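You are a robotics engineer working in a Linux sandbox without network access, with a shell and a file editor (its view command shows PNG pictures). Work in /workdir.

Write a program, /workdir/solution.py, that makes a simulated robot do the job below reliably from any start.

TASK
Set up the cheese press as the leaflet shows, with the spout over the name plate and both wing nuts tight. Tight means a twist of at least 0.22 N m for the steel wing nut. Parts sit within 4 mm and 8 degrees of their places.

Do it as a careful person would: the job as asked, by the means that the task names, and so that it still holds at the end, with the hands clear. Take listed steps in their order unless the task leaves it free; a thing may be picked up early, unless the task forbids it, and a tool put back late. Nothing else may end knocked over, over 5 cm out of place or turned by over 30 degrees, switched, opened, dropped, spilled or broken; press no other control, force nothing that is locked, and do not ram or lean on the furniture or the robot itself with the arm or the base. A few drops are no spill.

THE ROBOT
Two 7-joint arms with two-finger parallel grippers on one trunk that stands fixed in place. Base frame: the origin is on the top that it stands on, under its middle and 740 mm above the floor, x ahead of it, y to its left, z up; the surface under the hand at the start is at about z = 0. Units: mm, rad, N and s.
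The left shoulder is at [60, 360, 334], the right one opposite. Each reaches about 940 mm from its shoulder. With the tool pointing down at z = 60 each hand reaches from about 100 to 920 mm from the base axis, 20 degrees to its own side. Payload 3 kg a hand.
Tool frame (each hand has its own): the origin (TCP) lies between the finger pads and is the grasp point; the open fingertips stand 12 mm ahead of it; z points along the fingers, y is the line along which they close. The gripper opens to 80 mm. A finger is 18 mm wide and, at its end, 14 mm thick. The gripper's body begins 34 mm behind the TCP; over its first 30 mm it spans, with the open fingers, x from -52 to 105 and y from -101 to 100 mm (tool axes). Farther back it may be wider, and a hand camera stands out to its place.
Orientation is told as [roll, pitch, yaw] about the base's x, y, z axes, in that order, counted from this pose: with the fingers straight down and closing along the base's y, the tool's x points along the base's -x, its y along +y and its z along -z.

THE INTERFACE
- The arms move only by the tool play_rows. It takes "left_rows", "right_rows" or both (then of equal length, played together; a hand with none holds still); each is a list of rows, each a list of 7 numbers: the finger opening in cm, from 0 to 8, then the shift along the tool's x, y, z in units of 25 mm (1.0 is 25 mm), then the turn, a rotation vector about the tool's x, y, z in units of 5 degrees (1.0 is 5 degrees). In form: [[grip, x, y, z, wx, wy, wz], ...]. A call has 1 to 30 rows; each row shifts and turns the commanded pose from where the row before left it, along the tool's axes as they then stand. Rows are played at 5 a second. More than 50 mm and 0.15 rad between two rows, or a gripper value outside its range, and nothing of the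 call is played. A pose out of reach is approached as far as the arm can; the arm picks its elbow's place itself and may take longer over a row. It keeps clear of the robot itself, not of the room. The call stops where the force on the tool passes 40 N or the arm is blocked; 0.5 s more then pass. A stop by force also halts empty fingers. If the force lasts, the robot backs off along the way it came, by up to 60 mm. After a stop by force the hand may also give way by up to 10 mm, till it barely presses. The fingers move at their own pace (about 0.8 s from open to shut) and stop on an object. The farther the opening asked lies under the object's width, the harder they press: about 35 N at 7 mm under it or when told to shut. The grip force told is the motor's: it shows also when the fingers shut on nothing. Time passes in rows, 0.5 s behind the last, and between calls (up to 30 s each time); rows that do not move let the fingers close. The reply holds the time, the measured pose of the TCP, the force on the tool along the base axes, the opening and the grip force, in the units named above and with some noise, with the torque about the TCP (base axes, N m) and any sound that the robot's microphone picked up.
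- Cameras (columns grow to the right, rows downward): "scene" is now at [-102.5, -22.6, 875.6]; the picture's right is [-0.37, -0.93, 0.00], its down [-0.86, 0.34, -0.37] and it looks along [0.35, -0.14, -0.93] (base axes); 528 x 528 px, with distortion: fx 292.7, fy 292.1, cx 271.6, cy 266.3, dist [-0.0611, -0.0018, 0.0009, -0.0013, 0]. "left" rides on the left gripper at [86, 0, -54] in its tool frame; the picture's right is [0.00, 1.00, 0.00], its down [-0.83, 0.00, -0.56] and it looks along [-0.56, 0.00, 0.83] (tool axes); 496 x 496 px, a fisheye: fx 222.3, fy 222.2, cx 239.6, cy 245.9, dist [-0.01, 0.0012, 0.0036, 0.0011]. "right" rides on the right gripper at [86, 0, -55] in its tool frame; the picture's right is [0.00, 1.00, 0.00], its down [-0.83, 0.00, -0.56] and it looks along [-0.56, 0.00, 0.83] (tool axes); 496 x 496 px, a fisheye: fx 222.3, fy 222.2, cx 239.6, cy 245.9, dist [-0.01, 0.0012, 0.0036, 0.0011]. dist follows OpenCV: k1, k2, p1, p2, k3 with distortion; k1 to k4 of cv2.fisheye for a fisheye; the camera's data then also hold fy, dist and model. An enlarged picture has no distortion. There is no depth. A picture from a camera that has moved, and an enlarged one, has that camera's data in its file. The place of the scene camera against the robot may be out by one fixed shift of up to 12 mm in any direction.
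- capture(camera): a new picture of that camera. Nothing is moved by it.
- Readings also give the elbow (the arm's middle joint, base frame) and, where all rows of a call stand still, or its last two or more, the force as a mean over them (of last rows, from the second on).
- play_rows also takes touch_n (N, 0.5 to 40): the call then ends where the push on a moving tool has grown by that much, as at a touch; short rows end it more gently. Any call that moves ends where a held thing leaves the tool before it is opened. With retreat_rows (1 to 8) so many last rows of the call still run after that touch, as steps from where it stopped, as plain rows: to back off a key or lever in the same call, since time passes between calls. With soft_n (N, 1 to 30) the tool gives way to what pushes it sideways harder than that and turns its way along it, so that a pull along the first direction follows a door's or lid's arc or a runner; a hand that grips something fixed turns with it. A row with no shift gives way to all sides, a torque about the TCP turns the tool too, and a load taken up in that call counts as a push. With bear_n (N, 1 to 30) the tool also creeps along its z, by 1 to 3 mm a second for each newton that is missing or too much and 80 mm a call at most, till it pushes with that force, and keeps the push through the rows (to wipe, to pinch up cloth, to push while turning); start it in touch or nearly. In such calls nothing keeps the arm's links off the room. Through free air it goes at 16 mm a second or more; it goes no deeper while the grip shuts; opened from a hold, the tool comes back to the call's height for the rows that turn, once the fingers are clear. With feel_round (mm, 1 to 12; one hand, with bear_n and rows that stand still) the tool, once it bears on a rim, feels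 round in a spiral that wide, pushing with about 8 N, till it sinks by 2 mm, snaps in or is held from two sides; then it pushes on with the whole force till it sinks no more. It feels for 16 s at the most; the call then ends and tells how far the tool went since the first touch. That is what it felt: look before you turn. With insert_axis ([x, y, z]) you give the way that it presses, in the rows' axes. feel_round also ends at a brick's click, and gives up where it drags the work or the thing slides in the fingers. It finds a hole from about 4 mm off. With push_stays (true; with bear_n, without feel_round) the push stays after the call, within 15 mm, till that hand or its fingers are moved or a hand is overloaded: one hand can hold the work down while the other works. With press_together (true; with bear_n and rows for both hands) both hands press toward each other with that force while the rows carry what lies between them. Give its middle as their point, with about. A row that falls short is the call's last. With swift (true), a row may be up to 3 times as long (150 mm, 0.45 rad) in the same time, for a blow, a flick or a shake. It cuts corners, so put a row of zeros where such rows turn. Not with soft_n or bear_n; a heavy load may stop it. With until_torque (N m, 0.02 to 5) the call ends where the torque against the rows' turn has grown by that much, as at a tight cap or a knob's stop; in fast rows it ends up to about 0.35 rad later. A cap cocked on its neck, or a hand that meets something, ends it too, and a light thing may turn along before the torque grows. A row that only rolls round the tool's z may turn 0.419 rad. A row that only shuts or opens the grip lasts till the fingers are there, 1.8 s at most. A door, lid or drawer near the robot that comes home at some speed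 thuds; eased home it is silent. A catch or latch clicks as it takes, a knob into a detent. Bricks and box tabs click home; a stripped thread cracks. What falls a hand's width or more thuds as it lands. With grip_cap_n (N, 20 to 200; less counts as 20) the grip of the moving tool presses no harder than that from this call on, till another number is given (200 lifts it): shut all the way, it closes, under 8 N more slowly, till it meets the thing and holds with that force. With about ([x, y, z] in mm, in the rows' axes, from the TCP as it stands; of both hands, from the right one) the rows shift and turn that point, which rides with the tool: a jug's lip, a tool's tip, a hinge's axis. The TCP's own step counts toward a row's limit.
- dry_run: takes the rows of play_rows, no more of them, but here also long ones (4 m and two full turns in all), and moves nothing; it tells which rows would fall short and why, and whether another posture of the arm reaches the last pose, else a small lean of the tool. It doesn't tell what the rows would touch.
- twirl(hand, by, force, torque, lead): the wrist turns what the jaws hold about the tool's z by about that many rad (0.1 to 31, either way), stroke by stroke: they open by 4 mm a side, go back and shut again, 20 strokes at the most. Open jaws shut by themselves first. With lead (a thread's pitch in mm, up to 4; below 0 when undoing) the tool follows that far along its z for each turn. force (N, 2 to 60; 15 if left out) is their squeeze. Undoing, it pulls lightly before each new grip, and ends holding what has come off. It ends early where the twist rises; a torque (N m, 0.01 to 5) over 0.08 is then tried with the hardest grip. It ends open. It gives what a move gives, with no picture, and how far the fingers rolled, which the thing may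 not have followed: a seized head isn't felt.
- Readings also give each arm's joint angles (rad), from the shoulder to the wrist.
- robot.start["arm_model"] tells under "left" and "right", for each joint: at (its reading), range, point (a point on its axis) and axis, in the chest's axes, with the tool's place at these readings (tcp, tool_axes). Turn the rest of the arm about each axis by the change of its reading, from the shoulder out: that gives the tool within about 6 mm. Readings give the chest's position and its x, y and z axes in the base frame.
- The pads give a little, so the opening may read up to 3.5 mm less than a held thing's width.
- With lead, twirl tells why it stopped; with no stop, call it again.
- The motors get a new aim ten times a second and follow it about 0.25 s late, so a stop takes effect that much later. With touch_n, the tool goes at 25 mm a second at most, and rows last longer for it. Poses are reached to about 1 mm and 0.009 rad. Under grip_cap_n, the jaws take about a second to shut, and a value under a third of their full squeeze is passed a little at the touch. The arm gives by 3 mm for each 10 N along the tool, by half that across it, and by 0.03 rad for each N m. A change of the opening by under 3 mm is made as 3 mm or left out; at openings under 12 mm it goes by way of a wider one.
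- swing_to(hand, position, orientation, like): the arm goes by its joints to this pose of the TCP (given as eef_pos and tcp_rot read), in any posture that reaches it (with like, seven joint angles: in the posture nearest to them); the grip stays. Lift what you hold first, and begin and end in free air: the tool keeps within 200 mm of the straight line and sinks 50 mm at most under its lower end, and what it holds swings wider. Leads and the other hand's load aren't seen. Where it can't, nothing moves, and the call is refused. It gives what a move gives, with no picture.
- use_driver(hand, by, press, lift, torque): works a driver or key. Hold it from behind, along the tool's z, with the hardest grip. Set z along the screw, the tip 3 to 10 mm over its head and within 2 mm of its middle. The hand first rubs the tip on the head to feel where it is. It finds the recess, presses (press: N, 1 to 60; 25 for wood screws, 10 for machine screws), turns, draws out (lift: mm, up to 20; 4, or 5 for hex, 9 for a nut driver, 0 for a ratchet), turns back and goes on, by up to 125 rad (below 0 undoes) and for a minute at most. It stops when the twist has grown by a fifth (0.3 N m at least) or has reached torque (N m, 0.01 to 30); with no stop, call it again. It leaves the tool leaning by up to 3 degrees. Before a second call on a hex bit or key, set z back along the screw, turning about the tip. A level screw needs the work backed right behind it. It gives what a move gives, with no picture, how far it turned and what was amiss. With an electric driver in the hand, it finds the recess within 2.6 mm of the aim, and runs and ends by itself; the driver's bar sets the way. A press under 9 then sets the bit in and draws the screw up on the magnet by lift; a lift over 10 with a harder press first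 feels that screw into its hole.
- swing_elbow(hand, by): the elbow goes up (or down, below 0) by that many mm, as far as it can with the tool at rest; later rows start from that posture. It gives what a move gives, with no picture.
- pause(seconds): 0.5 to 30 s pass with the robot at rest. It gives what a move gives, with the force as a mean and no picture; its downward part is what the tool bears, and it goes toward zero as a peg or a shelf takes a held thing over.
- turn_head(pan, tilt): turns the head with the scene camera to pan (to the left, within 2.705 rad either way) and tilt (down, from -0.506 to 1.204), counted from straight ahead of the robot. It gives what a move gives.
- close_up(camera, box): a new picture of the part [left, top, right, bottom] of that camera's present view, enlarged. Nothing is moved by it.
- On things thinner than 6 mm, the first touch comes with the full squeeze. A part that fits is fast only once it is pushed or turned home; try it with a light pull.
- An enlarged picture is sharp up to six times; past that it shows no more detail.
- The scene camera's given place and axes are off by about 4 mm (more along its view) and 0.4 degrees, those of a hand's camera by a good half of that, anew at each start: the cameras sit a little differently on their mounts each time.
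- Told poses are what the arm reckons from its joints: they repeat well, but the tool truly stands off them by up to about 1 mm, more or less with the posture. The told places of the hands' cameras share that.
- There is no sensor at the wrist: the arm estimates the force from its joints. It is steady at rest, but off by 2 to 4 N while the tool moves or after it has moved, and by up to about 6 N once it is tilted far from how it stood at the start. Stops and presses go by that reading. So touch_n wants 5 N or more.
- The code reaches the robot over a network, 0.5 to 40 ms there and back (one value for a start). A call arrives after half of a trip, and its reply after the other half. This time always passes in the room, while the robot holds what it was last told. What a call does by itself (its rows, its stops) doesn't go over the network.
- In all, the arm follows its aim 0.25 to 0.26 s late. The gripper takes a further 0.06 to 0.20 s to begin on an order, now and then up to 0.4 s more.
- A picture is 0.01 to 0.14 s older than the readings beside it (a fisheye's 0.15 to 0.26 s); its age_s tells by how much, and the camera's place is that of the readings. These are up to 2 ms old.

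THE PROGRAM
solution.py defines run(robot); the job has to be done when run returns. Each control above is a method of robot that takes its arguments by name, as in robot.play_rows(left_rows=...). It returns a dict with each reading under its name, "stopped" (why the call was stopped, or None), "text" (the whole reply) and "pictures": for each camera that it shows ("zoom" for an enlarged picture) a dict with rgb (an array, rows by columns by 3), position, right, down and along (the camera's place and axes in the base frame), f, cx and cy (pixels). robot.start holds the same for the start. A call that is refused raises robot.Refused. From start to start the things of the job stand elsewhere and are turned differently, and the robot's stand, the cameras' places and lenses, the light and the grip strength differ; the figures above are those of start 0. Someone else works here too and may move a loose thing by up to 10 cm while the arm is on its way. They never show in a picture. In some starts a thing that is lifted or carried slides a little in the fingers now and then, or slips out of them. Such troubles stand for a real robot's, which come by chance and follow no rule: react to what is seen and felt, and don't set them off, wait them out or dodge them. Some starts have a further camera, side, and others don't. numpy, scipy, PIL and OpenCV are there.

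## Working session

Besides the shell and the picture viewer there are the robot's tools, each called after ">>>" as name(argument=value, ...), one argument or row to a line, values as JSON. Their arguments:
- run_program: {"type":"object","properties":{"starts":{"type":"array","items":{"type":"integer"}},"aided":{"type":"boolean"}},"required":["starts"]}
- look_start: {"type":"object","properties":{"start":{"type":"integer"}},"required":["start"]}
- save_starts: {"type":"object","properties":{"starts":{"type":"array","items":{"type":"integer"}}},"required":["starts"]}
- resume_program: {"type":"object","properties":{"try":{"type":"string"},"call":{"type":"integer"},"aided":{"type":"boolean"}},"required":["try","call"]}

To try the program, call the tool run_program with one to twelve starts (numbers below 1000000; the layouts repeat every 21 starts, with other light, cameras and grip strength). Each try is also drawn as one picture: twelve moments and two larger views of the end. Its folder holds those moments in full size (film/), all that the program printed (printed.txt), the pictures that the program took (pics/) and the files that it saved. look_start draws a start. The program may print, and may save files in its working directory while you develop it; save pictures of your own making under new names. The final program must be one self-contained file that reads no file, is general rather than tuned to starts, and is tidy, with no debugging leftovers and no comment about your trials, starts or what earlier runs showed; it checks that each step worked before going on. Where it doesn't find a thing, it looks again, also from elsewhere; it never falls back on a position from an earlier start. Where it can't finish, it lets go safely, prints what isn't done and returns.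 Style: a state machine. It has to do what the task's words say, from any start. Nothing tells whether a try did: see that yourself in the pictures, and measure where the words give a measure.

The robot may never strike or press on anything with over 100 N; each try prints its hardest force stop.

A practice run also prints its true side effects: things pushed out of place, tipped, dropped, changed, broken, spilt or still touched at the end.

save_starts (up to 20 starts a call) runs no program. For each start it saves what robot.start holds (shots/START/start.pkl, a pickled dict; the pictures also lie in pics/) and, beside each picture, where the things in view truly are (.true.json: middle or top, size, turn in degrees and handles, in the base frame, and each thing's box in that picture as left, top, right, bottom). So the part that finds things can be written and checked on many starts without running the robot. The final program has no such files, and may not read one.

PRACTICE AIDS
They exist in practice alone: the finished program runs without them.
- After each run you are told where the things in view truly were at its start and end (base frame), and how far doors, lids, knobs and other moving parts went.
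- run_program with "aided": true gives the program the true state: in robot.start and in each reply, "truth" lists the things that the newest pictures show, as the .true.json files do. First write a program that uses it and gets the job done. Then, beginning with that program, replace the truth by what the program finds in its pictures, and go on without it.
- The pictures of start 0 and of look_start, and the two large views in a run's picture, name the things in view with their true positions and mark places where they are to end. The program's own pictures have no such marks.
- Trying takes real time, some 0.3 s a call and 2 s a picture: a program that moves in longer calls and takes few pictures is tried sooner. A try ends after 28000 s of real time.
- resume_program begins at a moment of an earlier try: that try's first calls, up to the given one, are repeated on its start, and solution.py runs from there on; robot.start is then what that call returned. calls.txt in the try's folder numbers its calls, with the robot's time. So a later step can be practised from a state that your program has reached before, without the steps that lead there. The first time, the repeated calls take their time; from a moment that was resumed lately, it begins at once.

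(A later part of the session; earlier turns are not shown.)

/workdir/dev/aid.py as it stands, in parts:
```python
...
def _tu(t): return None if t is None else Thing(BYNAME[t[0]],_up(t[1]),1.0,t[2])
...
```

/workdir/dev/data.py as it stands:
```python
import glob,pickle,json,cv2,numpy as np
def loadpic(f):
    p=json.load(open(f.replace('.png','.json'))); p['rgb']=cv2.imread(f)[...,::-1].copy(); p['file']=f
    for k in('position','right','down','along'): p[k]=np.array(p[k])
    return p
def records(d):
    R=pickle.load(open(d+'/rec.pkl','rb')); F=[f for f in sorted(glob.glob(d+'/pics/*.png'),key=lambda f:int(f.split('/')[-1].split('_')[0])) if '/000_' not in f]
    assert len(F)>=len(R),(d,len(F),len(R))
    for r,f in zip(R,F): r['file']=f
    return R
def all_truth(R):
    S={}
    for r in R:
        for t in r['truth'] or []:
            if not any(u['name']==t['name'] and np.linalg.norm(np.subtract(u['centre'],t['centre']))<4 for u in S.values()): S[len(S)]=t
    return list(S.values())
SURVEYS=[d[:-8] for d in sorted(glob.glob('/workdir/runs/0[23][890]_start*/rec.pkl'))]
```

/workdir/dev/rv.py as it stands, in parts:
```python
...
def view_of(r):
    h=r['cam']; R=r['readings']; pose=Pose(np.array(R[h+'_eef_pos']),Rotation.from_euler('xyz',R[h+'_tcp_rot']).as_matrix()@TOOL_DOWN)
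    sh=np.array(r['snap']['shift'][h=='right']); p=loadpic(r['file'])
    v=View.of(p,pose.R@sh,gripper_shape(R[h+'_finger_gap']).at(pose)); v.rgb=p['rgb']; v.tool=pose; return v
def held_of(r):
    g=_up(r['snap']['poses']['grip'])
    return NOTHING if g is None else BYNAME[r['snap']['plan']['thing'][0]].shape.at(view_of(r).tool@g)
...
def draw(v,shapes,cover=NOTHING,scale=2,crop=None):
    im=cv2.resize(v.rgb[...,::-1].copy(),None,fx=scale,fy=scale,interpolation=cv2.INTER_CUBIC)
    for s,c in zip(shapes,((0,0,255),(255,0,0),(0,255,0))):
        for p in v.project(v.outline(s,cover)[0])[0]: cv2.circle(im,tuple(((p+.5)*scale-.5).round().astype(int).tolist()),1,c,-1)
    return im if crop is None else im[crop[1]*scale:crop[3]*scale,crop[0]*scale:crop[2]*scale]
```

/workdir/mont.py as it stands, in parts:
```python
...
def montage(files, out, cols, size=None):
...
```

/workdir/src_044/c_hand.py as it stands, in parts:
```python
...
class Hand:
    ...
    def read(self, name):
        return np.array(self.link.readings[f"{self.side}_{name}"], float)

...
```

```bash
cd /workdir && awk '/STATE seat call 188/{f=1} f' runs/044_start147/log.txt | cut -c1-200 | head -44; grep ' pic ' runs/044_start150/log.txt | sed -n 24,40p | cut -c1-100; ls runs/044_start150/pics | sed -n 1,12p; cat mont.py
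```

```text
STATE seat call 188 t203 placed 1 setbacks 0
  #190 pic 78 {'camera': 'left'}
=grip curd hoop [0.75, 0.48, 0.38, 0.6, 0.28, 0.46, 0.39, 0.34] [-0.3 43.4 71.2] at [312.6 -96.8 291.4]
   locate m0.80 n383 moved [-2.  2.  0.] -0.1deg
=press True at [310.9 -94.4 111.1]
  #191 play_ l t204.6 p[269.0, -108.1, 324.8] r[0.009, -0.007, -1.25] F[-0.2, -0.4, -3.1] T[-0.05, 0.28, 0.04] g3.4/33    
  #192 play_ l t207.4 p[269.1, -107.9, 134.4] r[0.007, -0.007, -1.252] F[0.6, -1.1, -2.3] T[-0.07, 0.18, 0.12] g3.4/33    
  #194 pic 79 {'camera': 'left'}
=grip curd hoop [0.76, 0.45, 0.47, 0.55, 0.29, 0.44, 0.39, 0.31] [-0.4 43.3 70.3] at [310.9 -94.8 102.3]
  #195 pic 80 {'camera': 'left', 'box': [161, 160, 230, 228]}
   locate m0.62 n226 moved [0.9 4.  0. ] 0.0deg
   locate m0.88 n126 moved [-1.2 -4.2  0. ] -0.1deg
  #196 play_ l t209.5 p[270.2, -104.9, 134.7] r[0.005, 0.0, -1.227] F[-0.6, -0.5, -2.5] T[-0.15, 0.06, 0.08] g3.4/33    
  #197 play_ l t210.2 p[270.0, -104.6, 133.5] r[0.005, 0.0, -1.227] F[-0.3, -0.1, -1.9] T[-0.2, 0.09, 0.14] g3.4/33    
  #198 play_ l t211.0 p[270.9, -105.0, 134.8] r[0.008, -0.005, -1.218] F[0.0, 0.6, -2.8] T[-0.16, 0.1, 0.19] g3.4/33    
  #199 play_ l t211.7 p[270.0, -104.9, 134.5] r[0.003, -0.006, -1.227] F[0.6, 0.0, -2.8] T[-0.09, 0.11, 0.12] g3.4/33    
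  #200 play_ l t214.2 p[270.7, -105.1, 114.1] r[0.003, -0.006, -1.227] F[0.4, -0.1, -2.2] T[-0.04, 0.12, 0.1] g3.4/33 {'touch_n': 6.0}   
  #201 play_ l t214.9 p[270.6, -105.0, 110.0] r[0.005, -0.002, -1.227] F[-0.1, 0.1, 0.0] T[0.05, 0.11, 0.16] g3.4/33 {'touch_n': 6.0}   
  #202 play_ l t216.2 p[270.4, -105.0, 109.5] r[0.005, 0.0, -1.227] F[-0.3, -0.3, -1.8] T[-0.03, 0.09, 0.02] g3.4/33 {'touch_n': 6.0} ["stopped in row 3 (left hand): the force on the tool changed by a
  #203 play_ l t216.9 p[270.3, -104.5, 110.7] r[0.003, 0.0, -1.227] F[-0.3, 0.3, -2.4] T[-0.07, 0.07, 0.06] g3.2/33    
  #204 play_ l t218.1 p[270.1, -104.8, 109.0] r[0.007, 0.002, -1.225] F[-0.2, -0.4, -1.6] T[-0.08, -0.06, 0.09] g3.2/33 {'touch_n': 6.0} ["stopped in row 4 (left hand): the force on the tool changed b
=let_in curd hoop False foot 39.0
  #205 play_ l t219.5 p[270.2, -104.5, 134.1] r[0.009, -0.003, -1.225] F[0.4, 0.6, -2.6] T[-0.04, 0.07, -0.12] g3.2/33    
  #206 play_ l t220.2 p[270.1, -104.6, 134.1] r[0.009, -0.003, -1.225] F[0.3, 0.6, -2.8] T[-0.05, 0.07, -0.11] g3.2/33    
  #207 play_ l t220.9 p[270.1, -104.6, 134.0] r[0.009, -0.003, -1.225] F[0.4, 0.6, -2.8] T[-0.05, 0.08, -0.13] g3.2/33    
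  #209 pic 81 {'camera': 'left'}
=grip curd hoop [0.77, 0.5, 0.36, 0.65, 0.28, 0.47, 0.44, 0.3] [ 1.8 43.6 70.9] at [311.3 -89.2 101.1]
  #210 pic 82 {'camera': 'left', 'box': [161, 159, 230, 228]}
   locate m0.63 n218 moved [0.3 0.7 0. ] 0.0deg
   locate m0.89 n127 moved [-1.6 -4.8  0. ] -0.1deg
  #211 play_ l t223.1 p[270.8, -103.6, 134.3] r[0.005, -0.036, -1.207] F[0.5, 1.1, -3.9] T[-0.15, 0.0, -0.05] g3.2/33    
  #212 play_ l t223.9 p[270.5, -103.4, 135.3] r[0.005, -0.036, -1.207] F[0.5, 0.1, -3.3] T[-0.1, 0.02, -0.04] g3.2/33    
  #213 play_ l t224.7 p[270.4, -103.7, 133.9] r[0.005, -0.036, -1.207] F[0.3, 0.1, -3.1] T[-0.18, 0.01, -0.1] g3.2/34    
  #214 play_ l t225.4 p[271.6, -103.1, 135.3] r[0.005, -0.036, -1.207] F[0.1, -0.1, -3.2] T[-0.15, 0.07, -0.06] g3.2/33    
  #215 play_ l t228.1 p[271.3, -104.1, 115.0] r[0.0, -0.035, -1.208] F[-0.7, 0.5, -3.4] T[-0.24, -0.03, 0.19] g3.2/33 {'touch_n': 6.0}   
  #216 play_ l t228.8 p[272.0, -105.4, 114.8] r[0.0, -0.035, -1.208] F[-0.7, 1.1, -3.4] T[-0.35, -0.02, 0.19] g3.2/33    
  #217 play_ l t229.6 p[271.8, -105.3, 110.8] r[0.0, -0.035, -1.208] F[0.4, 1.4, -2.8] T[-0.27, 0.07, 0.18] g3.2/34 {'touch_n': 6.0}   
  #218 play_ l t230.8 p[271.6, -106.0, 109.3] r[0.004, -0.03, -1.208] F[-0.1, 0.8, -2.1] T[-0.11, 0.03, 0.12] g3.2/33 {'touch_n': 6.0} ["stopped in row 3 (left hand): the force on the tool changed by 
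  #219 play_ l t231.6 p[271.8, -104.9, 111.7] r[0.002, -0.03, -1.208] F[-0.5, 0.7, -3.2] T[-0.19, 0.09, 0.06] g3.2/33    
  #220 play_ l t233.0 p[271.5, -105.2, 109.4] r[0.005, -0.03, -1.208] F[0.4, 0.1, -2.1] T[0.03, 0.04, 0.09] g3.2/33 {'touch_n': 6.0} ["stopped in row 4 (left hand): the force on the tool changed by as
=let_in curd hoop False foot 38.7
  #221 play_ l t234.3 p[271.5, -105.1, 134.2] r[0.002, -0.03, -1.208] F[0.5, 0.5, -3.8] T[-0.34, 0.37, 0.07] g3.2/33    
  #222 play_ l t235.0 p[271.5, -105.1, 134.0] r[-0.004, -0.03, -1.208] F[0.9, 0.5, -3.9] T[-0.33, 0.39, 0.07] g3.2/33    
  #223 play_ l t235.7 p[271.6, -105.1, 134.0] r[-0.002, -0.03, -1.208] F[0.8, 0.6, -3.8] T[-0.34, 0.41, 0.07] g3.2/33    
  #56 pic 24 {'camera': 'right'}
  #57 pic 25 {'camera': 'right', 'box': [416, 221, 466, 271]}
  #60 pic 26 {'camera': 'right'}
  #61 pic 27 {'camera': 'right', 'box': [408, 204, 464, 261]}
  #70 pic 28 {'camera': 'right'}
  #71 pic 29 {'camera': 'right', 'box': [410, 206, 464, 260]}
  #75 pic 30 {'camera': 'right'}
  #76 pic 31 {'camera': 'right', 'box': [410, 206, 464, 261]}
  #89 pic 32 {'camera': 'right'}
  #90 pic 33 {'camera': 'right', 'box': [410, 206, 464, 261]}
  #106 pic 34 {'camera': 'right'}
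  #107 pic 35 {'camera': 'right', 'box': [409, 206, 464, 261]}
  #121 pic 36 {'camera': 'right'}
  #122 pic 37 {'camera': 'right', 'box': [409, 206, 464, 260]}
  #136 pic 38 {'camera': 'right'}
  #137 pic 39 {'camera': 'right', 'box': [410, 206, 464, 261]}
  #151 pic 40 {'camera': 'right'}
000_left.json
000_left.png
000_right.json
000_right.png
000_scene.json
000_scene.png
011_left.json
011_left.png
012_zoom.json
012_zoom.png
015_right.json
015_right.png
import sys, cv2, numpy as np
def montage(files, out, cols, size=None):
    ims=[]
    for f in files:
        im=cv2.imread(f) if isinstance(f,str) else f
        if size: im=cv2.resize(im,(size,size),interpolation=cv2.INTER_AREA)
        if isinstance(f,str):
            cv2.putText(im,'/'.join(f.split('/')[-3:]).replace('/pics','').replace('.png',''),(3,14),cv2.FONT_HERSHEY_SIMPLEX,0.45,(0,255,255),1)
        ims.append(im)
    h=max(i.shape[0] for i in ims); w=max(i.shape[1] for i in ims)
    rows=(len(ims)+cols-1)//cols
    M=np.zeros((rows*h,cols*w,3),np.uint8)
    for i,im in enumerate(ims):
        M[(i//cols)*h:(i//cols)*h+im.shape[0],(i%cols)*w:(i%cols)*w+im.shape[1]]=im
    cv2.imwrite(out,M)
if __name__=='__main__':
    montage(sys.argv[4:],sys.argv[1],int(sys.argv[2]),int(sys.argv[3]) or None)
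```

```bash
cd /workdir && cat src/f_see.py; cat dev/off.py
```

```text
# ---------------------------------------------------------------------------------------------
# Pictures, and fitting shapes to them
# ---------------------------------------------------------------------------------------------
def tones(rgb):
    """Brightness, redness and yellowness as logarithms, so that exposure and cast only shift them."""
    red, green, blue = cv2.split(np.log(rgb.astype(np.float32) + 6))
    return cv2.merge([(red + 2 * green + blue) / 4, red - green, (red + green) / 2 - blue])


class View:
    """A picture's tones with its camera, and what is known to stand in the way."""

    def __init__(self, tone, camera, focal, centre, bend=None, cover=NOTHING):
        self.tone, self.camera, self.cover = tone, camera, cover
        self.focal, self.centre, self.bend = np.array(focal, float), np.array(centre, float), bend
        self.cache = {}

    @classmethod
    def of(cls, picture, shift=NONE, cover=NOTHING):
        axes = np.column_stack([picture[name] for name in ("right", "down", "along")])
        camera = Pose(picture["position"] + shift, Rotation.from_matrix(axes).as_matrix())
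        return cls(tones(picture["rgb"]), camera, (picture["f"], picture.get("fy", picture["f"])),
                   (picture["cx"], picture["cy"]), picture.get("dist"), cover)

    def behind(self, shape):
        """The same picture, with the shape in the way too."""
        return View(self.tone, self.camera, self.focal, self.centre, self.bend, self.cover + shape)

    def smeared(self, points, span):
        """The same picture, averaged over the span as that shows at the most central of the points."""
        pixels, ends = self.project(points)[0], self.project(points + span)[0]
        way = (ends - pixels)[np.linalg.norm(pixels - len(self.tone) / 2, axis=1).argmin()]
        shifted = [cv2.warpAffine(self.tone, np.column_stack([np.eye(2), way * part]), self.tone.shape[1::-1],
                                  borderMode=cv2.BORDER_REPLICATE) for part in np.linspace(-0.45, 0.45, 10)]
        return View(np.mean(shifted, 0), self.camera, self.focal, self.centre, self.bend, self.cover)

    def project(self, points):
        """Pixels of the points, and which of them lie in the picture."""
        local = (points - self.camera.p) @ self.camera.R
        if self.bend is None:
            plane, inside = local[..., :2] / np.maximum(local[..., 2:], 1), local[..., 2] > 1
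        else:
            off = np.linalg.norm(local[..., :2], axis=-1, keepdims=True) + 1e-9
            angle = np.arctan2(off, local[..., 2:])
            plane = local[..., :2] / off * angle * np.polyval([*self.bend[::-1], 1], angle ** 2)
            inside = angle[..., 0] < FISHEYE_ANGLE
        pixels = plane * self.focal + self.centre
        return pixels, inside & (pixels > 1).all(-1) & (pixels < np.array(self.tone.shape[1::-1]) - 2).all(-1)

    def place(self, pixels, z):
        """Where the rays of a picture without distortion meet the height z."""
        plane = (np.asarray(pixels, float) - self.centre) / self.focal
        rays = np.concatenate([plane, np.ones_like(plane[..., :1])], -1) @ self.camera.R.T
        return self.camera.p + rays * (z - self.camera.p[2]) / rays[..., 2:]

    def grain(self, points, directions):
        """Millimetres per pixel at the points, along the directions."""
        moved = self.project(points + 0.1 * directions)[0] - self.project(points)[0]
        return 0.1 / (np.linalg.norm(moved, axis=-1) + 1e-9)

    def blurred(self, blur):
        if ("tone", blur) not in self.cache:
            self.cache["tone", blur] = cv2.GaussianBlur(self.tone * EDGE_TONES, (0, 0), blur)
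        return self.cache["tone", blur]

    def grain_field(self, blur):
        """The direction of the edges as vectors of the doubled angle, near 1 long on a clear edge."""
        if ("field", blur) not in self.cache:
            dx, dy = (cv2.Sobel(self.blurred(blur), -1, *order, scale=blur / 8) for order in ((1, 0), (0, 1)))
            xx, yy, xy = (dx * dx).sum(2), (dy * dy).sum(2), (dx * dy).sum(2)
            field = cv2.merge([xx - yy, 2 * xy]) / (xx + yy + FAINT_EDGE ** 2)[..., None]
            self.cache["field", blur] = cv2.GaussianBlur(field, (0, 0), blur * 0.7)
        return self.cache["field", blur]

    def outline(self, shape, cover=NOTHING):
        outline = shape.outline(self.camera.p, self.cover + cover)
        inside = self.project(outline[0])[1]
        return [column[inside] for column in outline]


FISHEYE_ANGLE = 1.05
EDGE_TONES = np.array([1.0, 2.0, 1.2], np.float32)
FAINT_EDGE = 0.03
SEEN, SURE, PULL = 0.5, 0.68, 0.01
BLURS = np.array([0.8, 1.3, 2.0, 3.0, 4.5, 7.0])


def sample(image, pixels):
    """The image at rows of pixels."""
    return cv2.remap(image, pixels.astype(np.float32), None, cv2.INTER_LINEAR, borderMode=cv2.BORDER_REPLICATE)


def blur_for(pixels):
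    return float(BLURS[np.abs(np.log(BLURS / pixels)).argmin()])


def edge_offsets(view, points, tangents, across, reach):
    """For each edge sample, how far across it the picture's edge lies (mm), and how clear that is."""
    grain = view.grain(points, across)
    reach = np.maximum(reach, 2.5 * grain)
    blur = blur_for(np.median(reach / grain) / 7)
    steps = np.linspace(-1, 1, 25)
    ends = [view.project(points + way * reach[:, None] * across)[0] for way in (-1, 0, 1)]
    along = unit(view.project(points + 0.1 * tangents)[0] - ends[1] + 1e-9) * blur * 1.5
    pixels = ends[1][:, None] + (ends[2] - ends[0])[:, None] / 2 * steps[:, None]
    profile = sum(sample(view.blurred(blur), pixels + way * along[:, None]) for way in (-1, 0, 1)) / 3
    slope = np.linalg.norm(np.gradient(profile, axis=1), axis=2) * (12 * blur * grain / reach)[:, None]
    left, middle, right = slope[:, :-2], slope[:, 1:-1], slope[:, 2:]
    clear = middle ** 2 / (middle ** 2 + FAINT_EDGE ** 2) * ((middle > left) & (middle >= right))
    rows, best = np.arange(len(points)), (clear * middle ** 0.3 * np.exp(-1.5 * steps[1:-1] ** 2)).argmax(1)
    left, middle, right = left[rows, best], middle[rows, best], right[rows, best]
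    between = np.clip((right - left) / (2 * (2 * middle - left - right) + 1e-9), -0.5, 0.5)
    return (steps[best + 1] + between / 12) * reach, clear[rows, best], grain


@dataclass
class Fit:
    pose: Pose
    match: float
    count: float


ON_TABLE = np.array([20.0, 20, 0, 0, 0, 0.3])
ROUND_ON_TABLE = np.array([20.0, 20, 0, 0, 0, 0])


def refine(shape, pose, views, freedom, reach, axes=np.eye(3), cover=NOTHING):
    """Moves the shape onto the pictures' edges. The freedom gives the spread of its shifts and turns in the axes."""
    middle = shape.edges[:, :3].mean(0)
    total, match, count = np.zeros(6), 0.0, 0.0
    for span in (*np.geomspace(reach, min(reach, 0.9), 5), 0.9):
        centre, placed, rows = pose.apply(middle), shape.at(pose), []
        for view in views:
            points, tangents, across, weight, _ = view.outline(placed, cover)
            if len(points) > 3:
                offset, clear, grain = edge_offsets(view, points, tangents, across, span)
                levers = np.hstack([across @ axes, np.cross(points - centre, across) @ axes]) * freedom
                rows.append(np.column_stack([levers, offset, weight, clear, np.maximum(grain * 0.8, span / 4 + 0.1)]))
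        if not rows:
            return Fit(pose, 0.0, 0.0)
        rows = np.vstack(rows)
        levers, (offset, weight, clear, noise) = rows[:, :6], rows[:, 6:].T
        step = np.zeros(6)
        for width in (4.0, 2.5, 1.5, 1.5):
            trust = weight * clear / (1 + ((offset - levers @ step) / (width * noise)) ** 2) ** 2 / (3 * noise) ** 2
            step = np.linalg.solve(levers.T * trust @ levers + np.eye(6), levers.T * trust @ offset - total)
        total += step
        rot = turn(axes @ (step * freedom)[3:], 1.0)
        pose = Pose(centre + axes @ (step * freedom)[:3] + rot @ (pose.p - centre), rot @ pose.R)
        count = weight.sum()
        match = (weight * clear * np.exp(-((offset - levers @ step) / (2 * noise)) ** 2)).sum() / count
    return Fit(pose, match, count)


def scan(shape, guesses, views, reach, cover=NOTHING, keep=3):
    """Slides each guess over the level ground within the reach; gives the poses that meet the most edges."""
    found = []
    grains = [float(view.grain(guesses[0].p, view.camera.R[:, 0])) for view in views]
    pitch = max(reach / 9, 1.5 * min(grains))
    line_of = np.arange(-np.ceil(reach / pitch), np.ceil(reach / pitch) + 1) * pitch
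    shifts = np.array([(x, y, 0) for x in line_of for y in line_of if np.hypot(x, y) <= reach + pitch])
    for guess in guesses:
        score, total = np.zeros(len(shifts)), 0.0
        for view, grain in zip(views, grains):
            points, tangents, _, weight, _ = view.outline(shape.at(guess), cover)
            if len(points) < 8:
                continue
            pixels = view.project(points)[0]
            along, east, north = ((view.project(points + way * 0.1)[0] - pixels) * 10
                                  for way in (tangents, *np.eye(3)[:2]))
            angle = 2 * np.arctan2(along[:, 0], -along[:, 1])
            moved = pixels + shifts[:, :1, None] * east + shifts[:, 1:2, None] * north
            field = sample(view.grain_field(blur_for(0.6 * pitch / grain)), moved)
            score += np.einsum("gnk,kn->g", field, weight * [np.cos(angle), np.sin(angle)])
            total += weight.sum()
        for _ in range(2 if total else 0):
            best = score.argmax()
            found.append((score[best] / (total + 5), guess.shifted(shifts[best])))
            score[np.linalg.norm(shifts - shifts[best], axis=1) < 3 * pitch] = -np.inf
    return [pose for _, pose in sorted(found, key=lambda entry: -entry[0])[:keep]], pitch


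def plan_view(views, x_range, y_range):
    """Blends pictures from one place into one that looks straight down, a millimetre of the table a pixel."""
    eye = views[0].camera.p
    x, y = np.meshgrid(np.arange(*x_range, dtype=np.float32), np.arange(*y_range, dtype=np.float32)[::-1])
    ground = np.stack([x, y, np.zeros_like(x)], -1)
    total, weights = np.zeros(ground.shape, np.float32), np.zeros(x.shape, np.float32)
    for view in views:
        pixels, inside = view.project(ground)
        tone = sample(view.tone, pixels)
        shared = inside & (weights > 0)
        if shared.any():
            tone += np.median(total[shared][::17] / weights[shared][::17, None] - tone[shared][::17], axis=0)
        border = np.minimum(pixels, np.array(view.tone.shape[1::-1]) - pixels).min(-1)
        weight = inside * (np.clip(border / 30, 0, 1) * (view.focal[0] / 300) ** 3 if view.bend is None else 0.01)
        total += tone * weight[..., None]
        weights += weight
    camera = Pose(eye, np.diag([1.0, -1.0, -1.0]))
    return View(total / (weights[..., None] + 1e-9), camera, (eye[2], eye[2]), (eye[0] - x[0, 0], y[0, 0] - eye[1]),
                cover=views[0].cover)
# offline job from a recorded run: job_at(run, call) gives the job restored at the last state entered before that call
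import sys; sys.path[:0]=['/workdir/dev']
exec(open("/workdir/dev/rv.py").read())
class _R:
    class Refused(Exception): pass
def job_at(run,call,after=False):
    run='runs/'+run; S=pickle.load(open(run+'/states.pkl','rb')); R=pickle.load(open(run+'/rec.pkl','rb'))
    n,name,snap=[s for s in S if s[0]<=call][-1]
    rec=[r for r in R if r['call']>=call][0] if after else [r for r in R if r['call']<=call][-1]
    rb=_R(); rb.start=dict(rec['readings'],time=0,arm_model={h:{'range':RANGES} for h in('left','right')})
    j=_JOB[0]=Job(rb); restore(j,snap); _print('state',name,'call',n,'readings of call',rec['call']); return j
def breakdown(j,h,q,load,other):
    fingers = np.vstack([FINGER_BALLS + (0, load.gap / 2, 0, 0)] * 2); fingers[len(FINGER_BALLS):, 1] *= -1
    carried = np.vstack([HAND_BALLS, fingers, load.balls]); C=h.chain.balls(q[None],carried)[0]; r=np.r_[LINK_BALLS[:,4],carried[:,3]]
    L=len(LINK_BALLS); tr=int((LINK_BALLS[:,0]<2).sum()); o={}
    for i,s in enumerate(ROBOT_SOLIDS):
        d=prism_distance(C[tr:],[s])-r[tr:]
        if d.min()<20: o['rs%d'%i]=(round(float(d.min()),1),int(d.argmin()+tr-L))
    d=C[:L+len(HAND_BALLS),2]-r[:L+len(HAND_BALLS)]; o['table']=(round(float(d.min()),1),int(d.argmin()-L))
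    D=np.linalg.norm(C[L-8:,None]-C[None,:tr],axis=2)-r[L-8:,None]-r[:tr]; o['trunk']=round(float(D.min()-13),1)
    fa=int((LINK_BALLS[:,0]<5).sum()); D=np.linalg.norm(C[L:,None]-C[None,tr:fa],axis=2)-r[L:,None]-r[tr:fa]; o['fore']=round(float(D.min()+5),1)
    M=j.planner.other(h).chain.balls(other[None],WHOLE_HAND)[0]; D=np.linalg.norm(C[:,None]-M[None],axis=2)-r[:,None]-np.r_[LINK_BALLS[:,4],WHOLE_HAND[:,3]]
    a,b=np.unravel_index(D.argmin(),D.shape); o['mate']=(round(float(D.min()),1),int(a-L),int(b))
    for k,v in j.planner.solids.items():
        d=prism_distance(C,v)-r
        if d.min()<15: o[getattr(getattr(k,'kind',k),'name',k)]=(round(float(d.min()),1),int(d.argmin()-L))
    return o
print=_print
```

```bash
cd /workdir && python3 mont.py /tmp/m.png 3 496 runs/044_start150/pics/060_right.png runs/044_start150/pics/070_right.png runs/044_start150/pics/075_right.png runs/044_start147/pics/190_left.png runs/044_start147/pics/194_left.png runs/044_start147/pics/195_zoom.png; cat dev/rv.py
```

```text
# recorded views of whole runs
import sys,glob,os,pickle; sys.path[:0]=['/workdir','/workdir/dev']; os.chdir('/workdir')
for _f in sorted(glob.glob('/workdir/src/*.py'))+['dev/aid.py']: exec(compile(open(_f).read(),_f,'exec'))
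log=lambda *a:None
from data import loadpic,records
def view_of(r):
    h=r['cam']; R=r['readings']; pose=Pose(np.array(R[h+'_eef_pos']),Rotation.from_euler('xyz',R[h+'_tcp_rot']).as_matrix()@TOOL_DOWN)
    sh=np.array(r['snap']['shift'][h=='right']); p=loadpic(r['file'])
    v=View.of(p,pose.R@sh,gripper_shape(R[h+'_finger_gap']).at(pose)); v.rgb=p['rgb']; v.tool=pose; return v
def held_of(r):
    g=_up(r['snap']['poses']['grip'])
    return NOTHING if g is None else BYNAME[r['snap']['plan']['thing'][0]].shape.at(view_of(r).tool@g)
def true_of(r,name):
    T=[t for t in r['truth'] or [] if KINDS.get(t['name']) is BYNAME[name]]; return T
def draw(v,shapes,cover=NOTHING,scale=2,crop=None):
    im=cv2.resize(v.rgb[...,::-1].copy(),None,fx=scale,fy=scale,interpolation=cv2.INTER_CUBIC)
    for s,c in zip(shapes,((0,0,255),(255,0,0),(0,255,0))):
        for p in v.project(v.outline(s,cover)[0])[0]: cv2.circle(im,tuple(((p+.5)*scale-.5).round().astype(int).tolist()),1,c,-1)
    return im if crop is None else im[crop[1]*scale:crop[3]*scale,crop[0]*scale:crop[2]*scale][ WARN:0@0.009] global loadsave.cpp:275 findDecoder imread_('runs/044_start150/pics/060_right.png'): can't open/read file: check file path/integrity
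Traceback (most recent call last):
  File "/workdir/mont.py", line 17, in <module>
    montage(sys.argv[4:],sys.argv[1],int(sys.argv[2]),int(sys.argv[3]) or None)
    ~~~~~~~^^^^^^^^^^^^^^^^^^^^^^^^^^^^^^^^^^^^^^^^^^^^^^^^^^^^^^^^^^^^^^^^^^^^
  File "/workdir/mont.py", line 6, in montage
    if size: im=cv2.resize(im,(size,size),interpolation=cv2.INTER_AREA)
                ~~~~~~~~~~^^^^^^^^^^^^^^^^^^^^^^^^^^^^^^^^^^^^^^^^^^^^^
cv2.error: OpenCV(4.12.0) /io/opencv/modules/imgproc/src/resize.cpp:4208: error: (-215:Assertion failed) !ssize.empty() in function 'resize'
```

View /tmp/m.png

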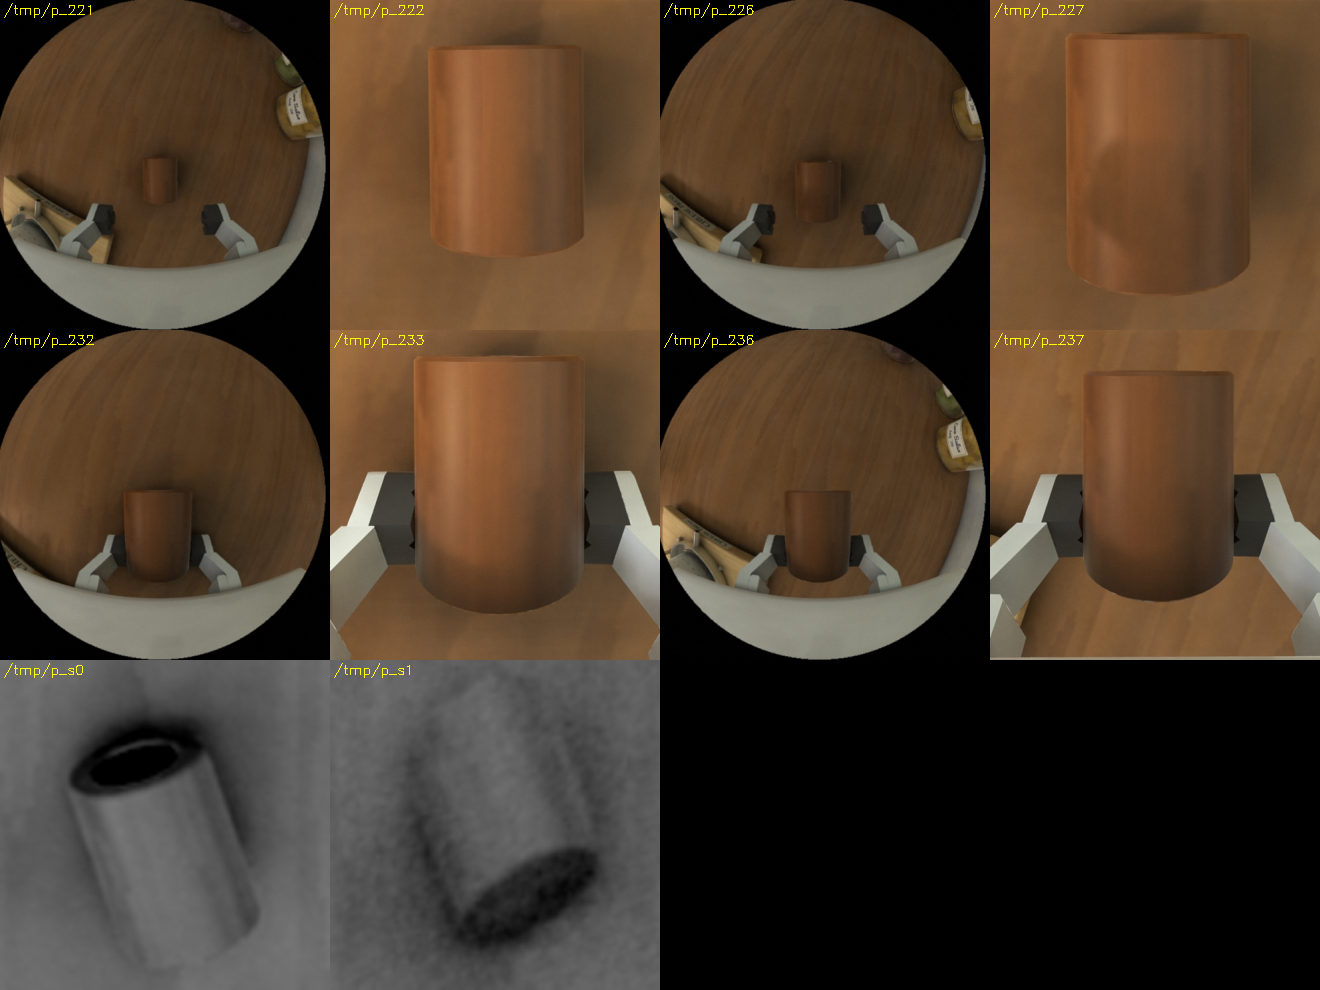

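```bash
cd /workdir && grep -n 'def records' -A12 dev/data.py; cat > /tmp/d1.py <<'EOF'
exec(open('/workdir/dev/off.py').read())
from mont import montage
A={r['call']:r for r in records('044_start150')}; B={r['call']:r for r in records('044_start147')}
ims=[]
for c in (60,70,75):
    r=A[c]; v=view_of(r); ims.append(draw(v,[held_of(r)],scale=2,crop=(150,110,496,400)))
for c in (190,194,209):
    r=B[c]; v=view_of(r); t=_tu(r['snap']['placed'][0]); ims.append(draw(v,[held_of(r),t.shape],scale=2,crop=(80,110,426,400)))
montage(ims,'/tmp/m.png',3)
EOF
python3 /tmp/d1.py
```

```text
6:def records(d):
7-    R=pickle.load(open(d+'/rec.pkl','rb')); F=[f for f in sorted(glob.glob(d+'/pics/*.png'),key=lambda f:int(f.split('/')[-1].split('_')[0])) if '/000_' not in f]
8-    assert len(F)>=len(R),(d,len(F),len(R))
9-    for r,f in zip(R,F): r['file']=f
10-    return R
11-def all_truth(R):
12-    S={}
13-    for r in R:
14-        for t in r['truth'] or []:
15-            if not any(u['name']==t['name'] and np.linalg.norm(np.subtract(u['centre'],t['centre']))<4 for u in S.values()): S[len(S)]=t
16-    return list(S.values())
17-SURVEYS=[d[:-8] for d in sorted(glob.glob('/workdir/runs/0[23][890]_start*/rec.pkl'))]Traceback (most recent call last):
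  File "/tmp/d1.py", line 3, in <module>
    A={r['call']:r for r in records('044_start150')}; B={r['call']:r for r in records('044_start147')}
                            ~~~~~~~^^^^^^^^^^^^^^^^
  File "/workdir/dev/data.py", line 7, in records
    R=pickle.load(open(d+'/rec.pkl','rb')); F=[f for f in sorted(glob.glob(d+'/pics/*.png'),key=lambda f:int(f.split('/')[-1].split('_')[0])) if '/000_' not in f]
                  ~~~~^^^^^^^^^^^^^^^^^^^
FileNotFoundError: [Errno 2] No such file or directory: '044_start150/rec.pkl'
```

View /tmp/m.png

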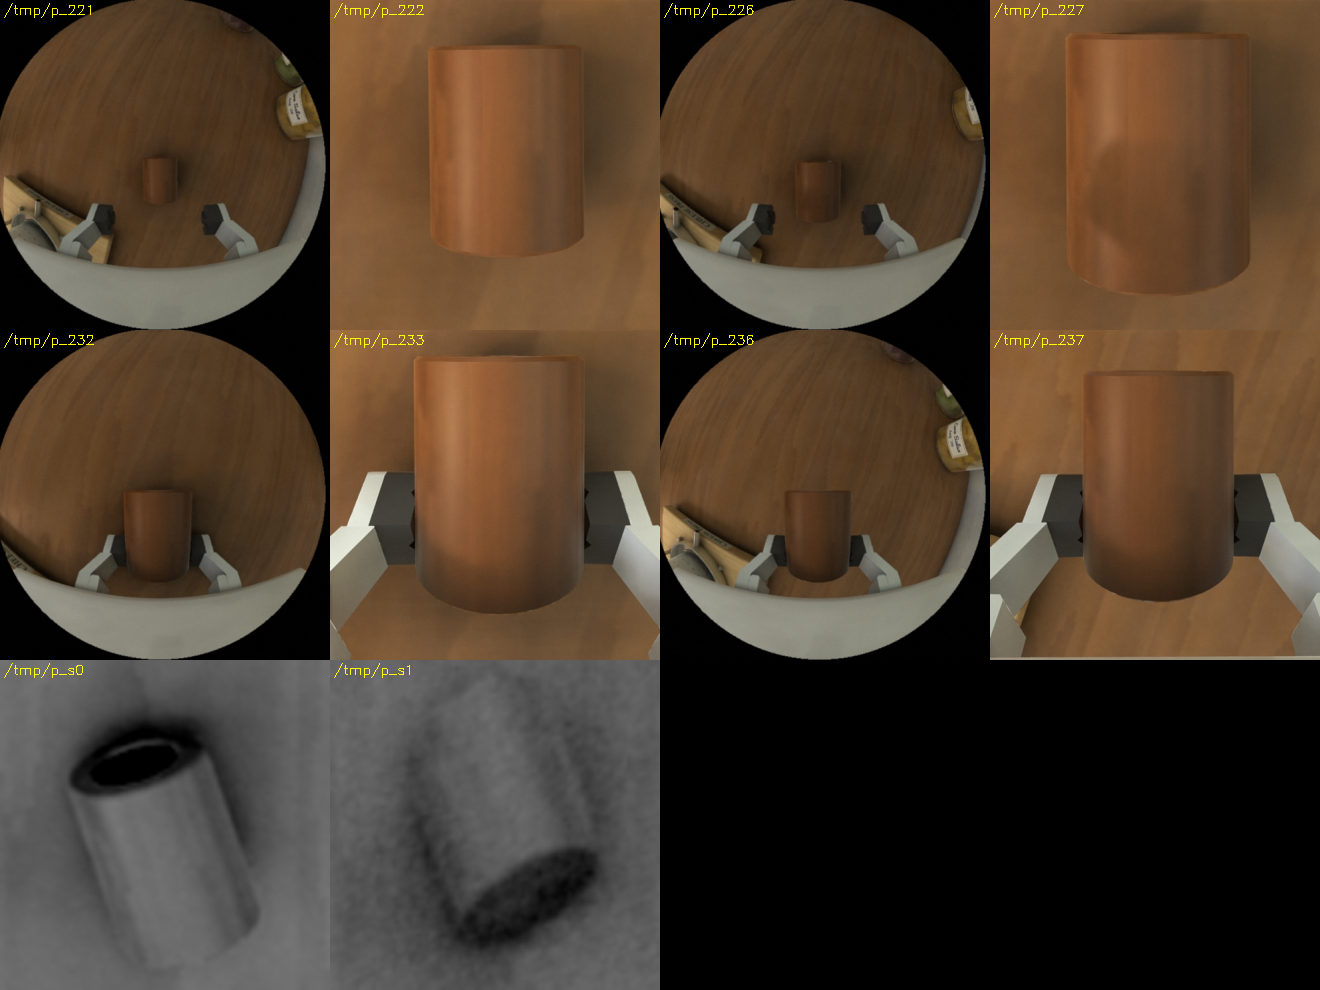

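```bash
cd /workdir && rm -f /tmp/m.png; sed -i "s/records('044/records('runs\/044/g" /tmp/d1.py && python3 /tmp/d1.py && ls -la /tmp/m.png
```

```text
-rw-r--r-- 1 agent agent 2484731 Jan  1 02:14 /tmp/m.png
```

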